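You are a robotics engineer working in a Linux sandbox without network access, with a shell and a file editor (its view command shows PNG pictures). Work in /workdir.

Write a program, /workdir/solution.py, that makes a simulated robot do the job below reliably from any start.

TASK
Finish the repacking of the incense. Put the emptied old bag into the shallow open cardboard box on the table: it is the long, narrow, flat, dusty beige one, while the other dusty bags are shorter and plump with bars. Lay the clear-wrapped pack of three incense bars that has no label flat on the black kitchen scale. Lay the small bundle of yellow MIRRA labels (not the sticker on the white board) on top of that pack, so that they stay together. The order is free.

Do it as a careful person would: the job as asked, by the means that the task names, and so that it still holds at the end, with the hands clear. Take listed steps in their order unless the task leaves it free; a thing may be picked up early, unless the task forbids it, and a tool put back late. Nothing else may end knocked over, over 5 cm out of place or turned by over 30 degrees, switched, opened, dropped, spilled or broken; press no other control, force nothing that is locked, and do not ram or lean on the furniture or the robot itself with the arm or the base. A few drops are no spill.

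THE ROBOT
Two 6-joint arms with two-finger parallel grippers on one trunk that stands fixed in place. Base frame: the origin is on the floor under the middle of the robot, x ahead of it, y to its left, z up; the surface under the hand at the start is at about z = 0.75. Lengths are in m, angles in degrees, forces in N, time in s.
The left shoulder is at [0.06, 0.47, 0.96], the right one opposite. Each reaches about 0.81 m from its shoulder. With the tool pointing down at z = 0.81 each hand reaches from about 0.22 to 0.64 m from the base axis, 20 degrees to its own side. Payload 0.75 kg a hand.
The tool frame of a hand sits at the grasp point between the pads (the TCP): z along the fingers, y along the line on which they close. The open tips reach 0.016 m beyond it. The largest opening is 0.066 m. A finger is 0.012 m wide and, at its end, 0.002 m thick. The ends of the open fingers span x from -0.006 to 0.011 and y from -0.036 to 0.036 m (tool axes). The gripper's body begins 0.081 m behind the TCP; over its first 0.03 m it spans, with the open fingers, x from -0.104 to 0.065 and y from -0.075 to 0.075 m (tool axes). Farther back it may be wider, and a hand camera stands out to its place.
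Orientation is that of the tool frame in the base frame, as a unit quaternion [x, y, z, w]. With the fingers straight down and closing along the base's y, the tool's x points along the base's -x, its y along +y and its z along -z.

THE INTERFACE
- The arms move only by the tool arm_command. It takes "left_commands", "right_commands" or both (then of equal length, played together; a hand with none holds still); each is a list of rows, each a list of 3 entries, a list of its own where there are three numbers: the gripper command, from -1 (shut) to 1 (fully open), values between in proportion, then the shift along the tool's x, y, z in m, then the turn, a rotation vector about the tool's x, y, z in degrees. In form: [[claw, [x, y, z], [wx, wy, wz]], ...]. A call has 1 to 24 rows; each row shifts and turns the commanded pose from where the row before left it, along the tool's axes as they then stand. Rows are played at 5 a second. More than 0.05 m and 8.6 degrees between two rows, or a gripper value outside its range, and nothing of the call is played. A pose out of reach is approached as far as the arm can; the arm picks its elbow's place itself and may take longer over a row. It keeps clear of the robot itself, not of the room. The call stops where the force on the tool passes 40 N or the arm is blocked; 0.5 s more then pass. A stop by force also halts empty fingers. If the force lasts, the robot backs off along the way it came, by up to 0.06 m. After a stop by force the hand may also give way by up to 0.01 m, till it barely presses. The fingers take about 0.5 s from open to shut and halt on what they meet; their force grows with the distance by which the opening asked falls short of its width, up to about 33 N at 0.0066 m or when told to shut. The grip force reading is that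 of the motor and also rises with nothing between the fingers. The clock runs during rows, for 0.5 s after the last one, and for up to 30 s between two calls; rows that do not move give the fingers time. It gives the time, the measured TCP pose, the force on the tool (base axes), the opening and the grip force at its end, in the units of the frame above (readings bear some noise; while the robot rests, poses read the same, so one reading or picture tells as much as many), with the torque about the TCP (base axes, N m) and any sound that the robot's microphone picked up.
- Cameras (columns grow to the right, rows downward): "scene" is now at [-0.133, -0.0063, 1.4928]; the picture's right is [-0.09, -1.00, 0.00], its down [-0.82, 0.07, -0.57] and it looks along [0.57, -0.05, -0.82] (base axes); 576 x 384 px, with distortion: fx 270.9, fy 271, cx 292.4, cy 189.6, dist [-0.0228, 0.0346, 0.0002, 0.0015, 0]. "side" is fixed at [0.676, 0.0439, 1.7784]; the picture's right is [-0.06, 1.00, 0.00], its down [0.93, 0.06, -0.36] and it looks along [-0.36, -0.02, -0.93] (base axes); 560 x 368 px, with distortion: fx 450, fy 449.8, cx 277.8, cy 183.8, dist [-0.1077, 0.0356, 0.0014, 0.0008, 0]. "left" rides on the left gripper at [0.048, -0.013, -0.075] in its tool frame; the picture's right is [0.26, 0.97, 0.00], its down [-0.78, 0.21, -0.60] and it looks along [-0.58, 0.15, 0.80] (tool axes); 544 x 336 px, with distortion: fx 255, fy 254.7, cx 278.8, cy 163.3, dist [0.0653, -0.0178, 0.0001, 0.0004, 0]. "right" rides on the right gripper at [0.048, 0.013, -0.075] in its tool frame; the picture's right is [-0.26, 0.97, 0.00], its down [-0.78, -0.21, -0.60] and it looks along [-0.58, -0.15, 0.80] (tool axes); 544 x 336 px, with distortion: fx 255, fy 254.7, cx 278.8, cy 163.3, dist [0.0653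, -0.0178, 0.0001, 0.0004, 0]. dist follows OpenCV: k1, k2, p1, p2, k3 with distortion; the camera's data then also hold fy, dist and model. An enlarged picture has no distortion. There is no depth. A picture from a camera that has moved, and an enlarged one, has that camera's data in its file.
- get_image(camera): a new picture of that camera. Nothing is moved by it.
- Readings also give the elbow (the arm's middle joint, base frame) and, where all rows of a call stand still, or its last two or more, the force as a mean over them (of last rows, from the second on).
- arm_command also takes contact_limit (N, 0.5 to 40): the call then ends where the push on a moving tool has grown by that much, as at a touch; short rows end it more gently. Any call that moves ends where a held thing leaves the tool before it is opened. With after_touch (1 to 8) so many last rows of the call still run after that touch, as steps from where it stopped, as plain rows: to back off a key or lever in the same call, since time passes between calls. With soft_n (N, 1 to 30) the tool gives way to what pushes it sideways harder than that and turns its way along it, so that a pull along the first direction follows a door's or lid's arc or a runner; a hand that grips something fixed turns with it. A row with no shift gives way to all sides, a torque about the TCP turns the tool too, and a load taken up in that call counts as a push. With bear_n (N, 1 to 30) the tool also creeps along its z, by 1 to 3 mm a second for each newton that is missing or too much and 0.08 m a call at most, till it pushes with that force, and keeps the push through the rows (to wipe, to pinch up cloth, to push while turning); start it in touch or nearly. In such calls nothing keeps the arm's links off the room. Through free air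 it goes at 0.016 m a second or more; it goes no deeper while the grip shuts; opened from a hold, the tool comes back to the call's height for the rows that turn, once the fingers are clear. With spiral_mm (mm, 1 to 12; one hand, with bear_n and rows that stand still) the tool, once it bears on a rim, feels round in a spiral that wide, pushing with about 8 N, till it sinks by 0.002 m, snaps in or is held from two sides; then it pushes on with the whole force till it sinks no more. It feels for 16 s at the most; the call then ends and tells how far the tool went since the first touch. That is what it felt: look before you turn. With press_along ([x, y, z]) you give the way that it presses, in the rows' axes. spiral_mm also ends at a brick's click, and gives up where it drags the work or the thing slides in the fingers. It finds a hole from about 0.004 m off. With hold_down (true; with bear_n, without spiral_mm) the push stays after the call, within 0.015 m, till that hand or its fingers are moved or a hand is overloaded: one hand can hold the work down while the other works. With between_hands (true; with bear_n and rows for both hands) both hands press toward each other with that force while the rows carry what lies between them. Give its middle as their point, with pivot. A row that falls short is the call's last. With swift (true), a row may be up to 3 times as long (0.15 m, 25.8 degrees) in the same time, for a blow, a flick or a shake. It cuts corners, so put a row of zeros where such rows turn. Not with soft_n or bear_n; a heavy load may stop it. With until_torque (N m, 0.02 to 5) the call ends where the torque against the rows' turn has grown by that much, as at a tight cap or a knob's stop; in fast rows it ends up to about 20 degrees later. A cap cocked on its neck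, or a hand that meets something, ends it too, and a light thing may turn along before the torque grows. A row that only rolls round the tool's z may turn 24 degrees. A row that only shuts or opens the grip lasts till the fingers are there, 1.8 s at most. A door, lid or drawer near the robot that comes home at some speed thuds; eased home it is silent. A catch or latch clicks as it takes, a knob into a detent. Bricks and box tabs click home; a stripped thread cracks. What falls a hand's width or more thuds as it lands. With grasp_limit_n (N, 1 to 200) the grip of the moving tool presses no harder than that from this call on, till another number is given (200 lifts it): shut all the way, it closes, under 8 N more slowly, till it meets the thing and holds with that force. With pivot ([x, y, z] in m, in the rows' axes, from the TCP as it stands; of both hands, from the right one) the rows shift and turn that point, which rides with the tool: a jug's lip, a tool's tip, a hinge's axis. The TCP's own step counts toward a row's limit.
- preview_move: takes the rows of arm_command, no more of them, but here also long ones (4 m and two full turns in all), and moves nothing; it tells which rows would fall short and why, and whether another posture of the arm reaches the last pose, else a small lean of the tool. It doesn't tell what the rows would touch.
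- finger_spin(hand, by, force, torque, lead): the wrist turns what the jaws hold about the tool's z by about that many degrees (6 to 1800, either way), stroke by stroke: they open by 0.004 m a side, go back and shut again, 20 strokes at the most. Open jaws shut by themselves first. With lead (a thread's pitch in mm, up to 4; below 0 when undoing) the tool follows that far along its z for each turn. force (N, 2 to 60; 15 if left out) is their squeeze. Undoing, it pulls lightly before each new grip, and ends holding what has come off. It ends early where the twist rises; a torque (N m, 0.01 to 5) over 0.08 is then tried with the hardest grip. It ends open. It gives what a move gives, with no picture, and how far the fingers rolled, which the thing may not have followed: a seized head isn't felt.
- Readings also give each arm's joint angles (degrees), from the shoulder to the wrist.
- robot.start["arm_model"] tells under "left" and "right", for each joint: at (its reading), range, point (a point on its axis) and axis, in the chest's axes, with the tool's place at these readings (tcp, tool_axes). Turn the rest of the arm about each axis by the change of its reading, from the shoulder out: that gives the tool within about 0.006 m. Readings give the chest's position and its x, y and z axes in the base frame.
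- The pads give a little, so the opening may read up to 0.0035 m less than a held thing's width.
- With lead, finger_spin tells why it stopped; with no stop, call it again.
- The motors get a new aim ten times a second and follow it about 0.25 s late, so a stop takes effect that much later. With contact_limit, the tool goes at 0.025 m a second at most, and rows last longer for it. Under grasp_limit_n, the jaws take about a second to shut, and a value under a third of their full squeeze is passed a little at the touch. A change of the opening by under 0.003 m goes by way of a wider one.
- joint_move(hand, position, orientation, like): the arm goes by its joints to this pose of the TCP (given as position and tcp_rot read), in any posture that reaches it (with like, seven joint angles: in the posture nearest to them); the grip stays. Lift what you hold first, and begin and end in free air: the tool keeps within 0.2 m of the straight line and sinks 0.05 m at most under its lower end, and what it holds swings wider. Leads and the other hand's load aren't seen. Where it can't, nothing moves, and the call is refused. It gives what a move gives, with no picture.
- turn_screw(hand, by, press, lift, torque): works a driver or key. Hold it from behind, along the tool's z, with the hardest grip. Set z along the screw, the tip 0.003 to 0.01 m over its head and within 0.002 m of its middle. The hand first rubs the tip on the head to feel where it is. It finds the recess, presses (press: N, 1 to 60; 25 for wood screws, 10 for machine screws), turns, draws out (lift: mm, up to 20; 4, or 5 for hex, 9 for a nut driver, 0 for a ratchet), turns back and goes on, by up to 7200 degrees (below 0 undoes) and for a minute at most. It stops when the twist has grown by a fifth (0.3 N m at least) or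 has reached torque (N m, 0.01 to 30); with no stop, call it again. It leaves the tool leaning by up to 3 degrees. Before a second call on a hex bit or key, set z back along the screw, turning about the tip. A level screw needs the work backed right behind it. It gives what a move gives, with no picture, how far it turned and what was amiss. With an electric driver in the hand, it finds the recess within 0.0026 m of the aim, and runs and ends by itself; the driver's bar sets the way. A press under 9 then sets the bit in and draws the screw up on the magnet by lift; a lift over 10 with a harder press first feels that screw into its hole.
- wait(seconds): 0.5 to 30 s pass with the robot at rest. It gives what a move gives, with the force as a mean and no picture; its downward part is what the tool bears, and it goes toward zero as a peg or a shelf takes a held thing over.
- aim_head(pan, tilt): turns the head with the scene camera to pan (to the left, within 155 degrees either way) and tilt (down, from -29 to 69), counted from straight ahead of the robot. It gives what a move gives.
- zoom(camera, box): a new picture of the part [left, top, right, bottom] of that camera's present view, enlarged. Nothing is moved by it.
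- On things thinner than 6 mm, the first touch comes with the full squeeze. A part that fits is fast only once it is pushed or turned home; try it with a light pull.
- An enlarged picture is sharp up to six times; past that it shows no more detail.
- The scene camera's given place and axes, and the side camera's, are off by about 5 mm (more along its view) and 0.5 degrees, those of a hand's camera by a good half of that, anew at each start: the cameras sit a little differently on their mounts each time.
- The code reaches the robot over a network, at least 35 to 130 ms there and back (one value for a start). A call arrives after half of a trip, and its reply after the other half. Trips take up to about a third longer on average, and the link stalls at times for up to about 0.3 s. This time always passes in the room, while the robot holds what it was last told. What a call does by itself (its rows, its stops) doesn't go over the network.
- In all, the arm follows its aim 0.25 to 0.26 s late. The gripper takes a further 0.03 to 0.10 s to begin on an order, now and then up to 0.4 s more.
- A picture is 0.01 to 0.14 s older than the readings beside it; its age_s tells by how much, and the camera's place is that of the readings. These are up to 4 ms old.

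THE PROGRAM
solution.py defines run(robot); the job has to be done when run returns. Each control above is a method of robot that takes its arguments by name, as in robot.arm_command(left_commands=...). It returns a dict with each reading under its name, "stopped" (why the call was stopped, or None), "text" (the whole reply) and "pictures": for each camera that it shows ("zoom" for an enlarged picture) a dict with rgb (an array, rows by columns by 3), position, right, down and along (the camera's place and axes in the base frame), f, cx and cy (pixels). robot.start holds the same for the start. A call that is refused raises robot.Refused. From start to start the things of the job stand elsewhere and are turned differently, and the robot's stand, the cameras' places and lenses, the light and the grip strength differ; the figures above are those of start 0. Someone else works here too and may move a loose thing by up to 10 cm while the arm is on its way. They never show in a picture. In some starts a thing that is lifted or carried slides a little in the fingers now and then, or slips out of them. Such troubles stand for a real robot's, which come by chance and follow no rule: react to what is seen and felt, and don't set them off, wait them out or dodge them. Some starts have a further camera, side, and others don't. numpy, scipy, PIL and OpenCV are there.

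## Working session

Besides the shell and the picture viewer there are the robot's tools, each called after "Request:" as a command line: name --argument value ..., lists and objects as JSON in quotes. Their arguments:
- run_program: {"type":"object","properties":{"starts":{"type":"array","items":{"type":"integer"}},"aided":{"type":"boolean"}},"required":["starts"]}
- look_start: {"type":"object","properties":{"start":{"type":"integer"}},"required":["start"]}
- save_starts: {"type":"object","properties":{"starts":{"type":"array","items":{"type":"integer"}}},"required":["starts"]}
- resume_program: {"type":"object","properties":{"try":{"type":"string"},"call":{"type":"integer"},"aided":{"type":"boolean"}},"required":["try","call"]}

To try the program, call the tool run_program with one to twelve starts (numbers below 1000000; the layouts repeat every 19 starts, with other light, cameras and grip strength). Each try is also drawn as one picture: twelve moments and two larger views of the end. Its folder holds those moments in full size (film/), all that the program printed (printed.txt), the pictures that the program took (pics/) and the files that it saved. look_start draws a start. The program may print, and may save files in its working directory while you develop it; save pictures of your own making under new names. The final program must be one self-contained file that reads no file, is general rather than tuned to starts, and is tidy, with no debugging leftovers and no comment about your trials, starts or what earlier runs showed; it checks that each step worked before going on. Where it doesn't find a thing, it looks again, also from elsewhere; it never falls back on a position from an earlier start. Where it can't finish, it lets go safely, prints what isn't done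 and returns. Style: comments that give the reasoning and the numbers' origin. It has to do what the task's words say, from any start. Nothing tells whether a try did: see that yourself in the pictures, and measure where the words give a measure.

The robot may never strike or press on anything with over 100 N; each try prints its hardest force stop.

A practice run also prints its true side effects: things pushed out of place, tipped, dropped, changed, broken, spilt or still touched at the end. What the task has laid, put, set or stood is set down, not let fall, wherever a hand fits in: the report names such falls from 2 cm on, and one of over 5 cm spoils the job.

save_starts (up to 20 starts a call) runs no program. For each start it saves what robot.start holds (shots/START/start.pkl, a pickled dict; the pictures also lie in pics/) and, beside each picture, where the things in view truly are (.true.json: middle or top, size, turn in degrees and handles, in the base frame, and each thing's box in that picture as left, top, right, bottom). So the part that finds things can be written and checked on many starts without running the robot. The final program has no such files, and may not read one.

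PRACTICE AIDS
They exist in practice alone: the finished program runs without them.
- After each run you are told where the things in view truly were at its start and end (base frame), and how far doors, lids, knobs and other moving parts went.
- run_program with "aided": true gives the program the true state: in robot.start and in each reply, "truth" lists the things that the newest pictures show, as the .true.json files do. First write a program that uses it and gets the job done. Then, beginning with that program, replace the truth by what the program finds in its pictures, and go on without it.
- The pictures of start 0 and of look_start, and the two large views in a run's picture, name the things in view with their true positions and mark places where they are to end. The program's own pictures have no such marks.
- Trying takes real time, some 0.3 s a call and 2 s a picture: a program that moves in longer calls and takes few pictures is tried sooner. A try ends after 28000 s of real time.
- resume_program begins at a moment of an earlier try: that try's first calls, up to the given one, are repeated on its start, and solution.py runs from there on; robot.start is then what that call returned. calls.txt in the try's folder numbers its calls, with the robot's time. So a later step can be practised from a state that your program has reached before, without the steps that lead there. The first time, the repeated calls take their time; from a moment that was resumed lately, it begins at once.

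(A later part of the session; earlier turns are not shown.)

Request:
run_program --starts '[100,101,102,103,104,105,106,107,108,109,110,111]' --aided true

```text
start 100: the program ran to its end; ended at 36 s after 27 calls; force stops 0; side effects: none; picture: runs/014_start100/film.png
truly, at the start (base frame, m): empty dusty bag middle [0.504, 0.067, 0.756]; order box top [0.418, 0.226, 0.756], turned -89.0 degrees; unlabelled incense pack middle [0.36, -0.135, 0.756], turned 94.0 degrees; kitchen scale pan top [0.468, -0.3, 0.768], turned -90.0 degrees; bundle of mirra labels middle [0.626, -0.117, 0.755], turned -89.0 degrees; kitchen scale middle [0.45, -0.3, 0.759], turned -90.0 degrees; kitchen scale tare button middle [0.364, -0.355, 0.769], slid to -0.0 (shut 0.0, open 0.002); open order box middle [0.418, 0.226, 0.787], turned -89.0 degrees; label slip middle [0.479, 0.065, 0.751], its own corners [[0.455, 0.074, 0.751], [0.456, 0.053, 0.751], [0.504, 0.057, 0.751], [0.502, 0.078, 0.751]], 100% lying open; packing tape roll middle [0.387, -0.471, 0.774], turned -90.0 degrees; sealed bundle of cellophane bags middle [0.404, 0.421, 0.752], its own corners [[0.294, 0.518, 0.753], [0.261, 0.456, 0.753], [0.514, 0.325, 0.752], [0.547, 0.387, 0.753]], 100% lying open; new cellophane bag middle [0.399, 0.427, 0.755]
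truly, at the end (base frame, m): empty dusty bag middle [0.377, 0.199, 0.798]; order box top [0.418, 0.226, 0.756], turned -89.0 degrees; unlabelled incense pack middle [0.36, -0.135, 0.756], turned 94.0 degrees; kitchen scale pan top [0.468, -0.3, 0.768], turned -90.0 degrees; bundle of mirra labels middle [0.626, -0.117, 0.755], turned -89.0 degrees; packing tape roll middle [0.387, -0.471, 0.774], turned -90.0 degrees; kitchen scale tare button middle [0.364, -0.355, 0.769], slid to -0.0 (shut 0.0, open 0.002); new cellophane bag middle [0.399, 0.427, 0.755]; sealed bundle of cellophane bags middle [0.404, 0.421, 0.752], its own corners [[0.294, 0.518, 0.753], [0.261, 0.456, 0.753], [0.514, 0.325, 0.752], [0.547, 0.387, 0.753]], 100% lying open; crumpled empty bag middle [0.398, 0.553, 0.762]; crumpled empty bag middle [0.459, 0.482, 0.757]; kitchen scale middle [0.45, -0.3, 0.759], turned -90.0 degrees; open order box middle [0.418, 0.226, 0.787], turned -89.0 degrees; mobile phone middle [0.525, -0.565, 0.754], turned -82.0 degrees; label slip middle [0.388, 0.142, 0.807], its own corners [[0.381, 0.162, 0.792], [0.369, 0.161, 0.81], [0.395, 0.122, 0.823], [0.406, 0.124, 0.806]], 66% lying open; new cellophane bag middle [0.438, -0.675, 0.75]
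truly, parts that move: kitchen scale tare button slides from 0 (shut) to 2 (open) mm: -0 at the start, -0 to -0 on the way, -0 at the end

start 101: the program ran to its end; ended at 28 s after 27 calls; force stops 0; side effects: none; picture: runs/014_start101/film.png
truly, at the start (base frame, m): empty dusty bag middle [0.504, 0.066, 0.756]; order box top [0.418, 0.226, 0.756], turned -89.0 degrees; unlabelled incense pack middle [0.384, -0.078, 0.756], turned 66.0 degrees; kitchen scale pan top [0.468, -0.3, 0.768], turned -90.0 degrees; bundle of mirra labels middle [0.561, -0.073, 0.755], turned -55.0 degrees; open order box middle [0.418, 0.226, 0.787], turned -89.0 degrees; label slip middle [0.479, 0.065, 0.751], its own corners [[0.455, 0.074, 0.751], [0.456, 0.053, 0.751], [0.504, 0.057, 0.751], [0.502, 0.077, 0.751]], 100% lying open; kitchen scale tare button middle [0.364, -0.355, 0.769], slid to -0.0 (shut 0.0, open 0.002); kitchen scale middle [0.45, -0.3, 0.759], turned -90.0 degrees; sealed bundle of cellophane bags middle [0.404, 0.421, 0.752], its own corners [[0.294, 0.518, 0.753], [0.262, 0.456, 0.753], [0.514, 0.324, 0.752], [0.547, 0.387, 0.753]], 100% lying open; new cellophane bag middle [0.399, 0.427, 0.755]; crumpled empty bag middle [0.459, 0.482, 0.757]; packing tape roll middle [0.387, -0.471, 0.774], turned -90.0 degrees; dark brown glass tumbler middle [0.66, 0.375, 0.825], turned -90.0 degrees; pino incense bar middle [0.69, 0.055, 0.756], turned -82.0 degrees
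truly, at the end (base frame, m): empty dusty bag middle [0.517, 0.267, 0.795]; order box top [0.418, 0.226, 0.756], turned -89.0 degrees; unlabelled incense pack middle [0.384, -0.078, 0.756], turned 66.0 degrees; kitchen scale pan top [0.468, -0.3, 0.768], turned -90.0 degrees; bundle of mirra labels middle [0.561, -0.073, 0.755], turned -55.0 degrees; packing tape roll middle [0.387, -0.471, 0.774], turned -90.0 degrees; kitchen scale tare button middle [0.364, -0.355, 0.769], slid to -0.0 (shut 0.0, open 0.002); new cellophane bag middle [0.399, 0.427, 0.755]; sealed bundle of cellophane bags middle [0.404, 0.421, 0.752], its own corners [[0.294, 0.518, 0.753], [0.262, 0.456, 0.753], [0.514, 0.324, 0.752], [0.547, 0.387, 0.753]], 100% lying open; crumpled empty bag middle [0.398, 0.552, 0.762]; crumpled empty bag middle [0.459, 0.482, 0.757]; kitchen scale middle [0.45, -0.3, 0.759], turned -90.0 degrees; open order box middle [0.418, 0.226, 0.787], turned -89.0 degrees; mobile phone middle [0.525, -0.565, 0.754], turned -82.0 degrees; new cellophane bag middle [0.438, -0.675, 0.75]; label slip middle [0.583, 0.302, 0.775], its own corners [[0.601, 0.302, 0.794], [0.582, 0.308, 0.801], [0.565, 0.3, 0.756], [0.584, 0.295, 0.75]], 35% lying open
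truly, parts that move: kitchen scale tare button slides from 0 (shut) to 2 (open) mm: -0 at the start, -0 to -0 on the way, -0 at the end

start 102: the program ran to its end; ended at 25 s after 27 calls; force stops 0; side effects: none; picture: runs/014_start102/film.png
truly, at the start (base frame, m): empty dusty bag middle [0.504, 0.066, 0.756]; order box top [0.418, 0.226, 0.756], turned -89.0 degrees; unlabelled incense pack middle [0.403, -0.077, 0.756], turned -54.0 degrees; kitchen scale pan top [0.468, -0.3, 0.768], turned -90.0 degrees; bundle of mirra labels middle [0.545, -0.071, 0.755], turned 111.0 degrees; open order box middle [0.418, 0.226, 0.787], turned -89.0 degrees; kitchen scale tare button middle [0.364, -0.355, 0.769], slid to -0.0 (shut 0.0, open 0.002); kitchen scale middle [0.45, -0.3, 0.759], turned -90.0 degrees; label slip middle [0.479, 0.065, 0.751], its own corners [[0.455, 0.074, 0.751], [0.456, 0.053, 0.751], [0.504, 0.057, 0.751], [0.502, 0.077, 0.751]], 100% lying open; packing tape roll middle [0.387, -0.471, 0.774], turned -90.0 degrees; sealed bundle of cellophane bags middle [0.404, 0.421, 0.752], its own corners [[0.294, 0.518, 0.753], [0.262, 0.456, 0.753], [0.514, 0.324, 0.752], [0.547, 0.387, 0.753]], 100% lying open; new cellophane bag middle [0.399, 0.427, 0.755]
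truly, at the end (base frame, m): empty dusty bag middle [0.441, 0.224, 0.801]; order box top [0.417, 0.229, 0.756], turned -89.0 degrees; unlabelled incense pack middle [0.403, -0.077, 0.756], turned -54.0 degrees; kitchen scale pan top [0.468, -0.3, 0.768], turned -90.0 degrees; bundle of mirra labels middle [0.545, -0.071, 0.755], turned 111.0 degrees; packing tape roll middle [0.387, -0.471, 0.774], turned -90.0 degrees; kitchen scale tare button middle [0.364, -0.355, 0.769], slid to -0.0 (shut 0.0, open 0.002); new cellophane bag middle [0.399, 0.427, 0.755]; sealed bundle of cellophane bags middle [0.404, 0.421, 0.752], its own corners [[0.294, 0.518, 0.753], [0.262, 0.456, 0.753], [0.514, 0.325, 0.752], [0.547, 0.387, 0.753]], 100% lying open; crumpled empty bag middle [0.398, 0.552, 0.762]; crumpled empty bag middle [0.459, 0.482, 0.757]; kitchen scale middle [0.45, -0.3, 0.759], turned -90.0 degrees; open order box middle [0.417, 0.229, 0.787], turned -89.0 degrees; mobile phone middle [0.525, -0.565, 0.754], turned -82.0 degrees; new cellophane bag middle [0.438, -0.675, 0.75]; label slip middle [0.519, 0.194, 0.817], its own corners [[0.502, 0.175, 0.809], [0.501, 0.179, 0.829], [0.536, 0.212, 0.825], [0.533, 0.212, 0.804]], 27% lying open
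truly, parts that move: kitchen scale tare button slides from 0 (shut) to 2 (open) mm: -0 at the start, -0 to -0 on the way, -0 at the end

start 103: the program ran to its end; ended at 27 s after 30 calls; force stops 3, the hardest at 61 N; side effects: none; picture: runs/014_start103/film.png
truly, at the start (base frame, m): empty dusty bag middle [0.504, 0.116, 0.756]; order box top [0.418, 0.276, 0.756], turned -89.0 degrees; unlabelled incense pack middle [0.417, -0.047, 0.756], turned 97.0 degrees; kitchen scale pan top [0.468, -0.25, 0.768], turned -90.0 degrees; bundle of mirra labels middle [0.46, 0.035, 0.755], turned -143.0 degrees; kitchen scale middle [0.45, -0.25, 0.759], turned -90.0 degrees; kitchen scale tare button middle [0.364, -0.305, 0.769], slid to -0.0 (shut 0.0, open 0.002); open order box middle [0.418, 0.276, 0.787], turned -89.0 degrees; label slip middle [0.479, 0.115, 0.751], its own corners [[0.455, 0.124, 0.751], [0.456, 0.103, 0.751], [0.504, 0.107, 0.751], [0.502, 0.127, 0.751]], 100% lying open; packing tape roll middle [0.387, -0.421, 0.774], turned -90.0 degrees; sealed bundle of cellophane bags middle [0.404, 0.471, 0.752], its own corners [[0.294, 0.568, 0.753], [0.262, 0.506, 0.753], [0.514, 0.374, 0.752], [0.547, 0.437, 0.753]], 100% lying open; new cellophane bag middle [0.399, 0.477, 0.755]; mobile phone middle [0.525, -0.515, 0.754], turned -82.0 degrees; wide copal incense bar middle [0.743, -0.174, 0.756], turned -83.0 degrees; pino incense bar middle [0.691, 0.105, 0.756], turned -82.0 degrees
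truly, at the end (base frame, m): empty dusty bag middle [0.428, 0.233, 0.797]; order box top [0.418, 0.276, 0.756], turned -89.0 degrees; unlabelled incense pack middle [0.417, -0.047, 0.756], turned 97.0 degrees; kitchen scale pan top [0.468, -0.25, 0.768], turned -90.0 degrees; bundle of mirra labels middle [0.46, 0.035, 0.755], turned -143.0 degrees; packing tape roll middle [0.387, -0.421, 0.774], turned -90.0 degrees; new cellophane bag middle [0.399, 0.477, 0.755]; sealed bundle of cellophane bags middle [0.404, 0.471, 0.752], its own corners [[0.294, 0.568, 0.753], [0.262, 0.506, 0.753], [0.514, 0.374, 0.752], [0.547, 0.437, 0.753]], 100% lying open; kitchen scale tare button middle [0.364, -0.305, 0.769], slid to -0.0 (shut 0.0, open 0.002); crumpled empty bag middle [0.398, 0.602, 0.762]; crumpled empty bag middle [0.459, 0.532, 0.757]; open order box middle [0.418, 0.276, 0.787], turned -89.0 degrees; label slip middle [0.444, 0.209, 0.804], its own corners [[0.43, 0.231, 0.799], [0.421, 0.213, 0.793], [0.458, 0.187, 0.809], [0.467, 0.205, 0.815]], 100% lying open; new cellophane bag middle [0.438, -0.625, 0.75]; mobile phone middle [0.525, -0.515, 0.754], turned -82.0 degrees; kitchen scale middle [0.45, -0.25, 0.759], turned -90.0 degrees
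truly, parts that move: kitchen scale tare button slides from 0 (shut) to 2 (open) mm: -0 at the start, -0 to -0 on the way, -0 at the end
W 2 ('claw', 0.035, 0.105, 1.07) stopped in row 4 (left hand): the force on the tool passed its limit at 40 N (the readings are from 
W 2 ('claw', 0.035, 0.105, 1.07) stopped in row 2 (left hand): the force on the tool passed its limit at 40 N (the readings are from 
W 2 ('claw', 0.035, 0.105, 1.07) stopped in row 2 (left hand): the force on the tool passed its limit at 61 N (the readings are from

start 104: the program ran to its end; ended at 29 s after 27 calls; force stops 0; side effects: none; picture: runs/014_start104/film.png
truly, at the start (base frame, m): empty dusty bag middle [0.504, 0.067, 0.756]; order box top [0.418, 0.226, 0.756], turned -89.0 degrees; unlabelled incense pack middle [0.375, -0.096, 0.756], turned -2.0 degrees; kitchen scale pan top [0.468, -0.3, 0.768], turned -90.0 degrees; bundle of mirra labels middle [0.622, -0.085, 0.755], turned -9.0 degrees; open order box middle [0.418, 0.226, 0.787], turned -89.0 degrees; label slip middle [0.479, 0.065, 0.751], its own corners [[0.455, 0.074, 0.751], [0.456, 0.053, 0.751], [0.504, 0.057, 0.751], [0.502, 0.078, 0.751]], 100% lying open; kitchen scale tare button middle [0.364, -0.355, 0.769], slid to -0.0 (shut 0.0, open 0.002); kitchen scale middle [0.45, -0.3, 0.759], turned -90.0 degrees; packing tape roll middle [0.387, -0.471, 0.774], turned -90.0 degrees; sealed bundle of cellophane bags middle [0.404, 0.421, 0.752], its own corners [[0.294, 0.518, 0.753], [0.261, 0.456, 0.753], [0.514, 0.325, 0.752], [0.547, 0.387, 0.753]], 100% lying open; new cellophane bag middle [0.399, 0.427, 0.755]
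truly, at the end (base frame, m): empty dusty bag middle [0.388, 0.189, 0.805]; order box top [0.418, 0.226, 0.756], turned -89.0 degrees; unlabelled incense pack middle [0.375, -0.096, 0.756], turned -2.0 degrees; kitchen scale pan top [0.468, -0.3, 0.768], turned -90.0 degrees; bundle of mirra labels middle [0.622, -0.085, 0.755], turned -9.0 degrees; packing tape roll middle [0.387, -0.471, 0.774], turned -90.0 degrees; kitchen scale tare button middle [0.364, -0.355, 0.769], slid to -0.0 (shut 0.0, open 0.002); new cellophane bag middle [0.399, 0.427, 0.755]; sealed bundle of cellophane bags middle [0.404, 0.421, 0.752], its own corners [[0.294, 0.518, 0.753], [0.261, 0.456, 0.753], [0.514, 0.325, 0.752], [0.547, 0.387, 0.753]], 100% lying open; crumpled empty bag middle [0.398, 0.553, 0.762]; crumpled empty bag middle [0.459, 0.482, 0.757]; kitchen scale middle [0.45, -0.3, 0.759], turned -90.0 degrees; open order box middle [0.418, 0.226, 0.787], turned -89.0 degrees; mobile phone middle [0.525, -0.565, 0.754], turned -82.0 degrees; new cellophane bag middle [0.438, -0.675, 0.75]; label slip middle [0.424, 0.126, 0.818], its own corners [[0.404, 0.139, 0.806], [0.398, 0.122, 0.818], [0.444, 0.112, 0.823], [0.449, 0.131, 0.818]], 100% lying open
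truly, parts that move: kitchen scale tare button slides from 0 (shut) to 2 (open) mm: -0 at the start, -0 to -0 on the way, -0 at the end

start 105: the program ran to its end; ended at 14 s after 8 calls; force stops 1, the hardest at 40 N; side effects: old bag is still touched; picture: runs/014_start105/film.png
truly, at the start (base frame, m): empty dusty bag middle [0.504, 0.066, 0.756]; order box top [0.418, 0.226, 0.756], turned -89.0 degrees; unlabelled incense pack middle [0.394, -0.082, 0.756], turned -29.0 degrees; kitchen scale pan top [0.468, -0.3, 0.768], turned -90.0 degrees; bundle of mirra labels middle [0.544, -0.059, 0.755], turned -165.0 degrees; kitchen scale middle [0.45, -0.3, 0.759], turned -90.0 degrees; open order box middle [0.418, 0.226, 0.787], turned -89.0 degrees; kitchen scale tare button middle [0.364, -0.355, 0.769], slid to -0.0 (shut 0.0, open 0.002); label slip middle [0.479, 0.065, 0.751], its own corners [[0.455, 0.074, 0.751], [0.456, 0.053, 0.751], [0.504, 0.057, 0.751], [0.502, 0.077, 0.751]], 100% lying open; packing tape roll middle [0.387, -0.471, 0.774], turned -90.0 degrees; sealed bundle of cellophane bags middle [0.404, 0.421, 0.752], its own corners [[0.294, 0.518, 0.753], [0.262, 0.456, 0.753], [0.514, 0.324, 0.752], [0.547, 0.387, 0.753]], 100% lying open; new cellophane bag middle [0.399, 0.427, 0.755]; wide copal incense bar middle [0.743, -0.224, 0.756], turned -83.0 degrees; crumpled empty bag middle [0.459, 0.482, 0.757]
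truly, at the end (base frame, m): empty dusty bag middle [0.504, 0.07, 0.759]; order box top [0.417, 0.229, 0.756], turned -89.0 degrees; unlabelled incense pack middle [0.394, -0.082, 0.756], turned -29.0 degrees; kitchen scale pan top [0.468, -0.3, 0.768], turned -90.0 degrees; bundle of mirra labels middle [0.544, -0.059, 0.755], turned -165.0 degrees; label slip middle [0.482, 0.069, 0.755], its own corners [[0.458, 0.079, 0.759], [0.458, 0.058, 0.759], [0.506, 0.059, 0.751], [0.506, 0.08, 0.752]], 100% lying open; open order box middle [0.417, 0.228, 0.787], turned -89.0 degrees; pino incense bar middle [0.69, 0.055, 0.756], turned -82.0 degrees; pino incense bar middle [0.694, 0.039, 0.756], turned -82.0 degrees; dusty pino bag middle [0.705, 0.049, 0.757]; packing tape roll middle [0.387, -0.471, 0.774], turned -90.0 degrees; pino label slip middle [0.74, 0.056, 0.762], its own corners [[0.713, 0.067, 0.762], [0.72, 0.034, 0.762], [0.767, 0.044, 0.762], [0.76, 0.078, 0.763]], 100% lying open; kitchen scale tare button middle [0.364, -0.355, 0.769], slid to -0.0 (shut 0.0, open 0.002); sealed bundle of cellophane bags middle [0.404, 0.421, 0.752], its own corners [[0.294, 0.518, 0.753], [0.262, 0.456, 0.753], [0.514, 0.325, 0.752], [0.547, 0.387, 0.753]], 100% lying open; new cellophane bag middle [0.399, 0.427, 0.755]; kitchen scale middle [0.45, -0.3, 0.759], turned -90.0 degrees
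truly, parts that move: kitchen scale tare button slides from 0 (shut) to 2 (open) mm: -0 at the start, -0 to -0 on the way, -0 at the end
TROUBLE stopped in row 2 (left hand): the force on the tool passed its limit at 40 N (the readings are from after the stop); the commanded pose is now the measured one

start 106: the program ran to its end; ended at 33 s after 27 calls; force stops 0; side effects: none; picture: runs/014_start106/film.png
truly, at the start (base frame, m): empty dusty bag middle [0.504, 0.066, 0.756]; order box top [0.418, 0.226, 0.756], turned -89.0 degrees; unlabelled incense pack middle [0.404, -0.146, 0.756], turned 92.0 degrees; kitchen scale pan top [0.468, -0.3, 0.768], turned -90.0 degrees; bundle of mirra labels middle [0.457, -0.076, 0.755], turned 95.0 degrees; kitchen scale middle [0.45, -0.3, 0.759], turned -90.0 degrees; kitchen scale tare button middle [0.364, -0.355, 0.769], slid to -0.0 (shut 0.0, open 0.002); open order box middle [0.418, 0.226, 0.787], turned -89.0 degrees; label slip middle [0.479, 0.065, 0.751], its own corners [[0.455, 0.074, 0.751], [0.456, 0.053, 0.751], [0.504, 0.057, 0.751], [0.502, 0.077, 0.751]], 100% lying open; packing tape roll middle [0.387, -0.471, 0.774], turned -90.0 degrees; wide copal incense bar middle [0.743, -0.224, 0.756], turned -83.0 degrees; sealed bundle of cellophane bags middle [0.404, 0.421, 0.752], its own corners [[0.294, 0.518, 0.753], [0.262, 0.456, 0.753], [0.514, 0.324, 0.752], [0.547, 0.387, 0.753]], 100% lying open
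truly, at the end (base frame, m): empty dusty bag middle [0.406, 0.177, 0.8]; order box top [0.418, 0.226, 0.756], turned -89.0 degrees; unlabelled incense pack middle [0.404, -0.146, 0.756], turned 92.0 degrees; kitchen scale pan top [0.468, -0.3, 0.768], turned -90.0 degrees; bundle of mirra labels middle [0.457, -0.076, 0.755], turned 95.0 degrees; packing tape roll middle [0.387, -0.471, 0.774], turned -90.0 degrees; kitchen scale tare button middle [0.364, -0.355, 0.769], slid to -0.0 (shut 0.0, open 0.002); new cellophane bag middle [0.399, 0.427, 0.755]; sealed bundle of cellophane bags middle [0.404, 0.421, 0.752], its own corners [[0.294, 0.518, 0.753], [0.262, 0.456, 0.753], [0.514, 0.324, 0.752], [0.547, 0.387, 0.753]], 100% lying open; crumpled empty bag middle [0.398, 0.552, 0.762]; crumpled empty bag middle [0.459, 0.482, 0.757]; kitchen scale middle [0.45, -0.3, 0.759], turned -90.0 degrees; open order box middle [0.418, 0.226, 0.787], turned -89.0 degrees; mobile phone middle [0.525, -0.565, 0.754], turned -82.0 degrees; new cellophane bag middle [0.438, -0.675, 0.75]; dark brown glass tumbler middle [0.66, 0.375, 0.825], turned -90.0 degrees
truly, parts that move: kitchen scale tare button slides from 0 (shut) to 2 (open) mm: -0 at the start, -0 to -0 on the way, -0 at the end

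start 107: the program ran to its end; ended at 27 s after 27 calls; force stops 0; side effects: none; picture: runs/014_start107/film.png
truly, at the start (base frame, m): empty dusty bag middle [0.554, 0.217, 0.756]; order box top [0.468, 0.376, 0.756], turned -89.0 degrees; unlabelled incense pack middle [0.379, 0.015, 0.756], turned 69.0 degrees; kitchen scale pan top [0.518, -0.15, 0.768], turned -90.0 degrees; bundle of mirra labels middle [0.617, 0.122, 0.755], turned -101.0 degrees; open order box middle [0.468, 0.376, 0.787], turned -89.0 degrees; label slip middle [0.529, 0.215, 0.751], its own corners [[0.505, 0.224, 0.751], [0.506, 0.203, 0.751], [0.554, 0.207, 0.751], [0.552, 0.228, 0.751]], 100% lying open; kitchen scale tare button middle [0.414, -0.205, 0.769], slid to -0.0 (shut 0.0, open 0.002); kitchen scale middle [0.5, -0.15, 0.759], turned -90.0 degrees; packing tape roll middle [0.437, -0.321, 0.774], turned -90.0 degrees
truly, at the end (base frame, m): empty dusty bag middle [0.474, 0.354, 0.802]; order box top [0.468, 0.376, 0.756], turned -89.0 degrees; unlabelled incense pack middle [0.379, 0.015, 0.756], turned 69.0 degrees; kitchen scale pan top [0.518, -0.15, 0.768], turned -90.0 degrees; bundle of mirra labels middle [0.617, 0.122, 0.755], turned -101.0 degrees; open order box middle [0.468, 0.376, 0.787], turned -89.0 degrees; packing tape roll middle [0.437, -0.321, 0.774], turned -90.0 degrees; new cellophane bag middle [0.449, 0.577, 0.755]; sealed bundle of cellophane bags middle [0.454, 0.571, 0.752], its own corners [[0.344, 0.668, 0.753], [0.311, 0.606, 0.753], [0.564, 0.475, 0.752], [0.597, 0.537, 0.753]], 100% lying open; new cellophane bag middle [0.488, -0.525, 0.75]; new cellophane bag middle [0.488, -0.605, 0.75]; kitchen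 scale tare button middle [0.414, -0.205, 0.769], slid to -0.0 (shut 0.0, open 0.002); crumpled empty bag middle [0.509, 0.632, 0.757]; mobile phone middle [0.575, -0.415, 0.754], turned -82.0 degrees; crumpled empty bag middle [0.448, 0.703, 0.762]; dusty pino bag middle [0.604, 0.257, 0.81]
truly, parts that move: kitchen scale tare button slides from 0 (shut) to 2 (open) mm: -0 at the start, -0 to -0 on the way, -0 at the end

start 108: the program ran to its end; ended at 29 s after 27 calls; force stops 0; side effects: label slip was pushed out of place; label slip is still touched; picture: runs/014_start108/film.png
truly, at the start (base frame, m): empty dusty bag middle [0.504, 0.066, 0.756]; order box top [0.418, 0.226, 0.756], turned -89.0 degrees; unlabelled incense pack middle [0.361, -0.134, 0.756], turned -84.0 degrees; kitchen scale pan top [0.468, -0.3, 0.768], turned -90.0 degrees; bundle of mirra labels middle [0.59, -0.117, 0.755], turned -73.0 degrees; open order box middle [0.418, 0.226, 0.787], turned -89.0 degrees; label slip middle [0.479, 0.065, 0.751], its own corners [[0.455, 0.074, 0.751], [0.456, 0.053, 0.751], [0.504, 0.057, 0.751], [0.502, 0.077, 0.751]], 100% lying open; kitchen scale tare button middle [0.364, -0.355, 0.769], slid to -0.0 (shut 0.0, open 0.002); kitchen scale middle [0.45, -0.3, 0.759], turned -90.0 degrees; packing tape roll middle [0.387, -0.471, 0.774], turned -90.0 degrees; sealed bundle of cellophane bags middle [0.404, 0.421, 0.752], its own corners [[0.294, 0.518, 0.753], [0.262, 0.456, 0.753], [0.514, 0.324, 0.752], [0.547, 0.387, 0.753]], 100% lying open; new cellophane bag middle [0.399, 0.427, 0.755]
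truly, at the end (base frame, m): empty dusty bag middle [0.386, 0.195, 0.806]; order box top [0.418, 0.226, 0.756], turned -89.0 degrees; unlabelled incense pack middle [0.361, -0.134, 0.756], turned -84.0 degrees; kitchen scale pan top [0.468, -0.3, 0.768], turned -90.0 degrees; bundle of mirra labels middle [0.59, -0.117, 0.755], turned -73.0 degrees; label slip middle [0.12, 0.37, 0.833], its own corners [[0.138, 0.389, 0.833], [0.146, 0.37, 0.834], [0.102, 0.351, 0.833], [0.094, 0.371, 0.833]], 100% lying open; packing tape roll middle [0.387, -0.471, 0.774], turned -90.0 degrees; kitchen scale tare button middle [0.364, -0.355, 0.769], slid to -0.0 (shut 0.0, open 0.002); new cellophane bag middle [0.399, 0.427, 0.755]; sealed bundle of cellophane bags middle [0.404, 0.421, 0.752], its own corners [[0.294, 0.518, 0.753], [0.262, 0.456, 0.753], [0.514, 0.324, 0.752], [0.547, 0.387, 0.753]], 100% lying open; crumpled empty bag middle [0.398, 0.552, 0.762]; crumpled empty bag middle [0.459, 0.482, 0.757]; kitchen scale middle [0.45, -0.3, 0.759], turned -90.0 degrees; open order box middle [0.418, 0.226, 0.787], turned -89.0 degrees; mobile phone middle [0.525, -0.565, 0.754], turned -82.0 degrees; new cellophane bag middle [0.438, -0.675, 0.75]
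truly, parts that move: kitchen scale tare button slides from 0 (shut) to 2 (open) mm: -0 at the start, -0 to -0 on the way, -0 at the end

start 109: the program ran to its end; ended at 33 s after 25 calls; force stops 6, the hardest at 40 N; side effects: bag pino bar2 on the floor; bag pino bar2 was pushed out of place; old bag is still touched; picture: runs/014_start109/film.png
truly, at the start (base frame, m): empty dusty bag middle [0.504, 0.066, 0.756]; order box top [0.418, 0.226, 0.756], turned -89.0 degrees; unlabelled incense pack middle [0.45, -0.063, 0.756], turned 171.0 degrees; kitchen scale pan top [0.468, -0.3, 0.768], turned -90.0 degrees; bundle of mirra labels middle [0.584, -0.116, 0.755], turned 140.0 degrees; open order box middle [0.418, 0.226, 0.787], turned -89.0 degrees; label slip middle [0.479, 0.065, 0.751], its own corners [[0.455, 0.074, 0.751], [0.456, 0.053, 0.751], [0.504, 0.057, 0.751], [0.502, 0.077, 0.751]], 100% lying open; kitchen scale middle [0.45, -0.3, 0.759], turned -90.0 degrees; kitchen scale tare button middle [0.364, -0.355, 0.769], slid to -0.0 (shut 0.0, open 0.002); sealed bundle of cellophane bags middle [0.404, 0.421, 0.752], its own corners [[0.294, 0.518, 0.753], [0.262, 0.456, 0.753], [0.514, 0.324, 0.752], [0.547, 0.387, 0.753]], 100% lying open; new cellophane bag middle [0.399, 0.427, 0.755]; packing tape roll middle [0.387, -0.471, 0.774], turned -90.0 degrees; pino incense bar middle [0.69, 0.055, 0.756], turned -82.0 degrees; pino incense bar middle [0.695, 0.039, 0.756], turned -82.0 degrees; dusty pino bag middle [0.705, 0.049, 0.757]
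truly, at the end (base frame, m): empty dusty bag middle [0.396, 0.187, 0.837]; order box top [0.418, 0.226, 0.756], turned -89.0 degrees; unlabelled incense pack middle [0.45, -0.061, 0.756], turned 171.0 degrees; kitchen scale pan top [0.469, -0.303, 0.768], turned -92.0 degrees; bundle of mirra labels middle [0.584, -0.116, 0.755], turned 140.0 degrees; open order box middle [0.418, 0.226, 0.787], turned -89.0 degrees; label slip middle [0.461, 0.129, 0.817], its own corners [[0.435, 0.131, 0.817], [0.442, 0.112, 0.82], [0.487, 0.127, 0.816], [0.48, 0.146, 0.809]], 100% lying open; dusty pino bag middle [0.482, 0.086, 0.777]; sealed bundle of cellophane bags middle [0.404, 0.421, 0.752], its own corners [[0.294, 0.518, 0.753], [0.262, 0.456, 0.753], [0.514, 0.324, 0.752], [0.547, 0.387, 0.753]], 100% lying open; new cellophane bag middle [0.399, 0.427, 0.755]; pino incense bar middle [0.503, 0.083, 0.756], turned -101.0 degrees; pino label slip middle [0.545, 0.065, 0.769], its own corners [[0.524, 0.08, 0.783], [0.519, 0.06, 0.756], [0.565, 0.047, 0.758], [0.571, 0.075, 0.777]], 81% lying open; crumpled empty bag middle [0.459, 0.482, 0.757]; dark brown glass tumbler middle [0.66, 0.375, 0.825], turned -90.0 degrees; wooden lattice trivet middle [0.66, 0.375, 0.756], turned -66.0 degrees; packing tape roll middle [0.387, -0.471, 0.774], turned -90.0 degrees
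truly, parts that move: kitchen scale tare button slides from 0 (shut) to 2 (open) mm: -0 at the start, -0 to -0 on the way, -0 at the end
W 4 (8, 0.035, 0.09, 1.09) stopped in row 4 (left hand): the force on the tool passed its limit at 40 N (the readings are from 
W 5 (8, 0.035, 0.09, 1.09) stopped in row 6 (left hand): the force on the tool passed its limit at 40 N (the readings are from 
W 5 (8, 0.035, 0.09, 1.09) stopped in row 3 (left hand): the force on the tool passed its limit at 40 N (the readings are from 
W 5 (8, 0.035, 0.09, 1.09) stopped in row 3 (left hand): the force on the tool passed its limit at 40 N (the readings are from 
W 5 (8, 0.035, 0.09, 1.09) stopped in row 3 (left hand): the force on the tool passed its limit at 40 N (the readings are from 
TROUBLE stopped in row 5 (left hand): the force on the tool passed its limit at 40 N (the readings are from after the stop); the commanded pose is now the measured one

start 110: the program ran to its end; ended at 40 s after 39 calls; force stops 16, the hardest at 117 N; side effects: none; picture: runs/014_start110/film.png
truly, at the start (base frame, m): empty dusty bag middle [0.554, 0.117, 0.756]; order box top [0.456, 0.272, 0.756], turned -92.0 degrees; unlabelled incense pack middle [0.454, -0.057, 0.756], turned -38.0 degrees; kitchen scale pan top [0.518, -0.25, 0.768], turned -90.0 degrees; bundle of mirra labels middle [0.638, -0.105, 0.755], turned -2.0 degrees; open order box middle [0.456, 0.272, 0.787], turned -92.0 degrees; kitchen scale tare button middle [0.414, -0.305, 0.769], slid to -0.0 (shut 0.0, open 0.002); label slip middle [0.529, 0.115, 0.751], its own corners [[0.505, 0.124, 0.751], [0.506, 0.103, 0.751], [0.554, 0.107, 0.751], [0.552, 0.128, 0.751]], 100% lying open;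 kitchen scale middle [0.5, -0.25, 0.759], turned -90.0 degrees; packing tape roll middle [0.437, -0.421, 0.774], turned -90.0 degrees; sealed bundle of cellophane bags middle [0.454, 0.471, 0.752], its own corners [[0.344, 0.568, 0.753], [0.311, 0.506, 0.753], [0.564, 0.375, 0.752], [0.597, 0.437, 0.753]], 100% lying open; new cellophane bag middle [0.449, 0.477, 0.755]; crumpled empty bag middle [0.509, 0.532, 0.757]; pino incense bar middle [0.74, 0.105, 0.756], turned -82.0 degrees
truly, at the end (base frame, m): empty dusty bag middle [0.5, 0.236, 0.848]; order box top [0.455, 0.272, 0.756], turned -92.0 degrees; unlabelled incense pack middle [0.454, -0.057, 0.756], turned -38.0 degrees; kitchen scale pan top [0.518, -0.25, 0.768], turned -90.0 degrees; bundle of mirra labels middle [0.638, -0.105, 0.755], turned -2.0 degrees; label slip middle [0.551, 0.209, 0.887], its own corners [[0.542, 0.233, 0.883], [0.527, 0.219, 0.888], [0.557, 0.185, 0.886], [0.573, 0.198, 0.881]], 100% lying open; packing tape roll middle [0.437, -0.421, 0.774], turned -90.0 degrees; dusty pino bag middle [0.612, 0.141, 0.816]; kitchen scale tare button middle [0.414, -0.305, 0.769], slid to -0.0 (shut 0.0, open 0.002); pino incense bar middle [0.619, 0.132, 0.801], turned 152.0 degrees; open order box middle [0.455, 0.272, 0.787], turned -92.0 degrees; pino incense bar middle [0.646, 0.123, 0.801], turned 152.0 degrees; dark brown glass tumbler middle [0.71, 0.425, 0.825], turned -90.0 degrees; new cellophane bag middle [0.488, -0.625, 0.75]; kitchen scale middle [0.5, -0.25, 0.759], turned -90.0 degrees; mobile phone middle [0.575, -0.515, 0.754], turned -82.0 degrees
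truly, parts that move: kitchen scale tare button slides from 0 (shut) to 2 (open) mm: -0 at the start, -0 to -0 on the way, -0 at the end
W 2 (15, 0.035, 0.105, 1.07) stopped in row 3 (left hand): the force on the tool passed its limit at 117 N (the readings are from
W 2 (15, 0.035, 0.105, 1.07) stopped in row 4 (left hand): the force on the tool passed its limit at 49 N (the readings are from 
W 2 (15, 0.035, 0.105, 1.07) stopped in row 2 (left hand): the force on the tool passed its limit at 40 N (the readings are from 
W 2 (15, 0.035, 0.105, 1.07) stopped in row 2 (left hand): the force on the tool passed its limit at 50 N (the readings are from 
W 3 (15, 0.035, 0.105, 1.07) stopped in row 2 (left hand): the force on the tool passed its limit at 40 N (the readings are from 
W 3 (15, 0.035, 0.105, 1.07) stopped in row 1 (left hand): the force on the tool passed its limit at 40 N (the readings are from 
W 3 (15, 0.035, 0.105, 1.07) stopped in row 2 (left hand): the force on the tool passed its limit at 40 N (the readings are from 
W 3 (15, 0.035, 0.105, 1.07) stopped in row 1 (left hand): the force on the tool passed its limit at 40 N (the readings are from 
W 4 (15, 0.035, 0.105, 1.07) stopped in row 2 (left hand): the force on the tool passed its limit at 40 N (the readings are from 
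W 4 (15, 0.035, 0.105, 1.07) stopped in row 1 (left hand): the force on the tool passed its limit at 40 N (the readings are from 
W 4 (15, 0.035, 0.105, 1.07) stopped in row 2 (left hand): the force on the tool passed its limit at 40 N (the readings are from 
W 4 (15, 0.035, 0.105, 1.07) stopped in row 1 (left hand): the force on the tool passed its limit at 40 N (the readings are from 
W 5 (15, 0.035, 0.105, 1.07) stopped in row 2 (left hand): the force on the tool passed its limit at 40 N (the readings are from 
W 5 (15, 0.035, 0.105, 1.07) stopped in row 1 (left hand): the force on the tool passed its limit at 40 N (the readings are from 
W 5 (15, 0.035, 0.105, 1.07) stopped in row 2 (left hand): the force on the tool passed its limit at 40 N (the readings are from 
W 5 (15, 0.035, 0.105, 1.07) stopped in row 1 (left hand): the force on the tool passed its limit at 40 N (the readings are from

start 111: the program ran to its end; ended at 33 s after 27 calls; force stops 0; side effects: none; picture: runs/014_start111/film.png
truly, at the start (base frame, m): empty dusty bag middle [0.554, 0.067, 0.756]; order box top [0.468, 0.226, 0.756], turned -89.0 degrees; unlabelled incense pack middle [0.438, -0.093, 0.756], turned -106.0 degrees; kitchen scale pan top [0.518, -0.3, 0.768], turned -90.0 degrees; bundle of mirra labels middle [0.63, -0.118, 0.755], turned -166.0 degrees; open order box middle [0.468, 0.226, 0.787], turned -89.0 degrees; label slip middle [0.529, 0.065, 0.751], its own corners [[0.505, 0.074, 0.751], [0.506, 0.053, 0.751], [0.554, 0.057, 0.751], [0.552, 0.078, 0.751]], 100% lying open; kitchen scale tare button middle [0.414, -0.355, 0.769], slid to -0.0 (shut 0.0, open 0.002); kitchen scale middle [0.5, -0.3, 0.759], turned -90.0 degrees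; sealed bundle of cellophane bags middle [0.454, 0.421, 0.752], its own corners [[0.344, 0.518, 0.753], [0.311, 0.456, 0.753], [0.564, 0.325, 0.752], [0.597, 0.387, 0.753]], 100% lying open; new cellophane bag middle [0.449, 0.427, 0.755]
truly, at the end (base frame, m): empty dusty bag middle [0.489, 0.226, 0.797]; order box top [0.467, 0.226, 0.756], turned -89.0 degrees; unlabelled incense pack middle [0.438, -0.093, 0.756], turned -106.0 degrees; kitchen scale pan top [0.518, -0.3, 0.768], turned -90.0 degrees; bundle of mirra labels middle [0.63, -0.118, 0.755], turned -166.0 degrees; packing tape roll middle [0.437, -0.471, 0.774], turned -90.0 degrees; kitchen scale tare button middle [0.414, -0.355, 0.769], slid to -0.0 (shut 0.0, open 0.002); new cellophane bag middle [0.449, 0.427, 0.755]; sealed bundle of cellophane bags middle [0.454, 0.421, 0.752], its own corners [[0.344, 0.518, 0.753], [0.311, 0.456, 0.753], [0.564, 0.325, 0.752], [0.597, 0.387, 0.753]], 100% lying open; crumpled empty bag middle [0.448, 0.553, 0.762]; crumpled empty bag middle [0.509, 0.482, 0.757]; kitchen scale middle [0.5, -0.3, 0.759], turned -90.0 degrees; open order box middle [0.468, 0.226, 0.787], turned -89.0 degrees; new cellophane bag middle [0.488, -0.675, 0.75]; mobile phone middle [0.575, -0.565, 0.754], turned -82.0 degrees
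truly, parts that move: kitchen scale tare button slides from 0 (shut) to 2 (open) mm: -0 at the start, -0 to -0 on the way, -0 at the end
```

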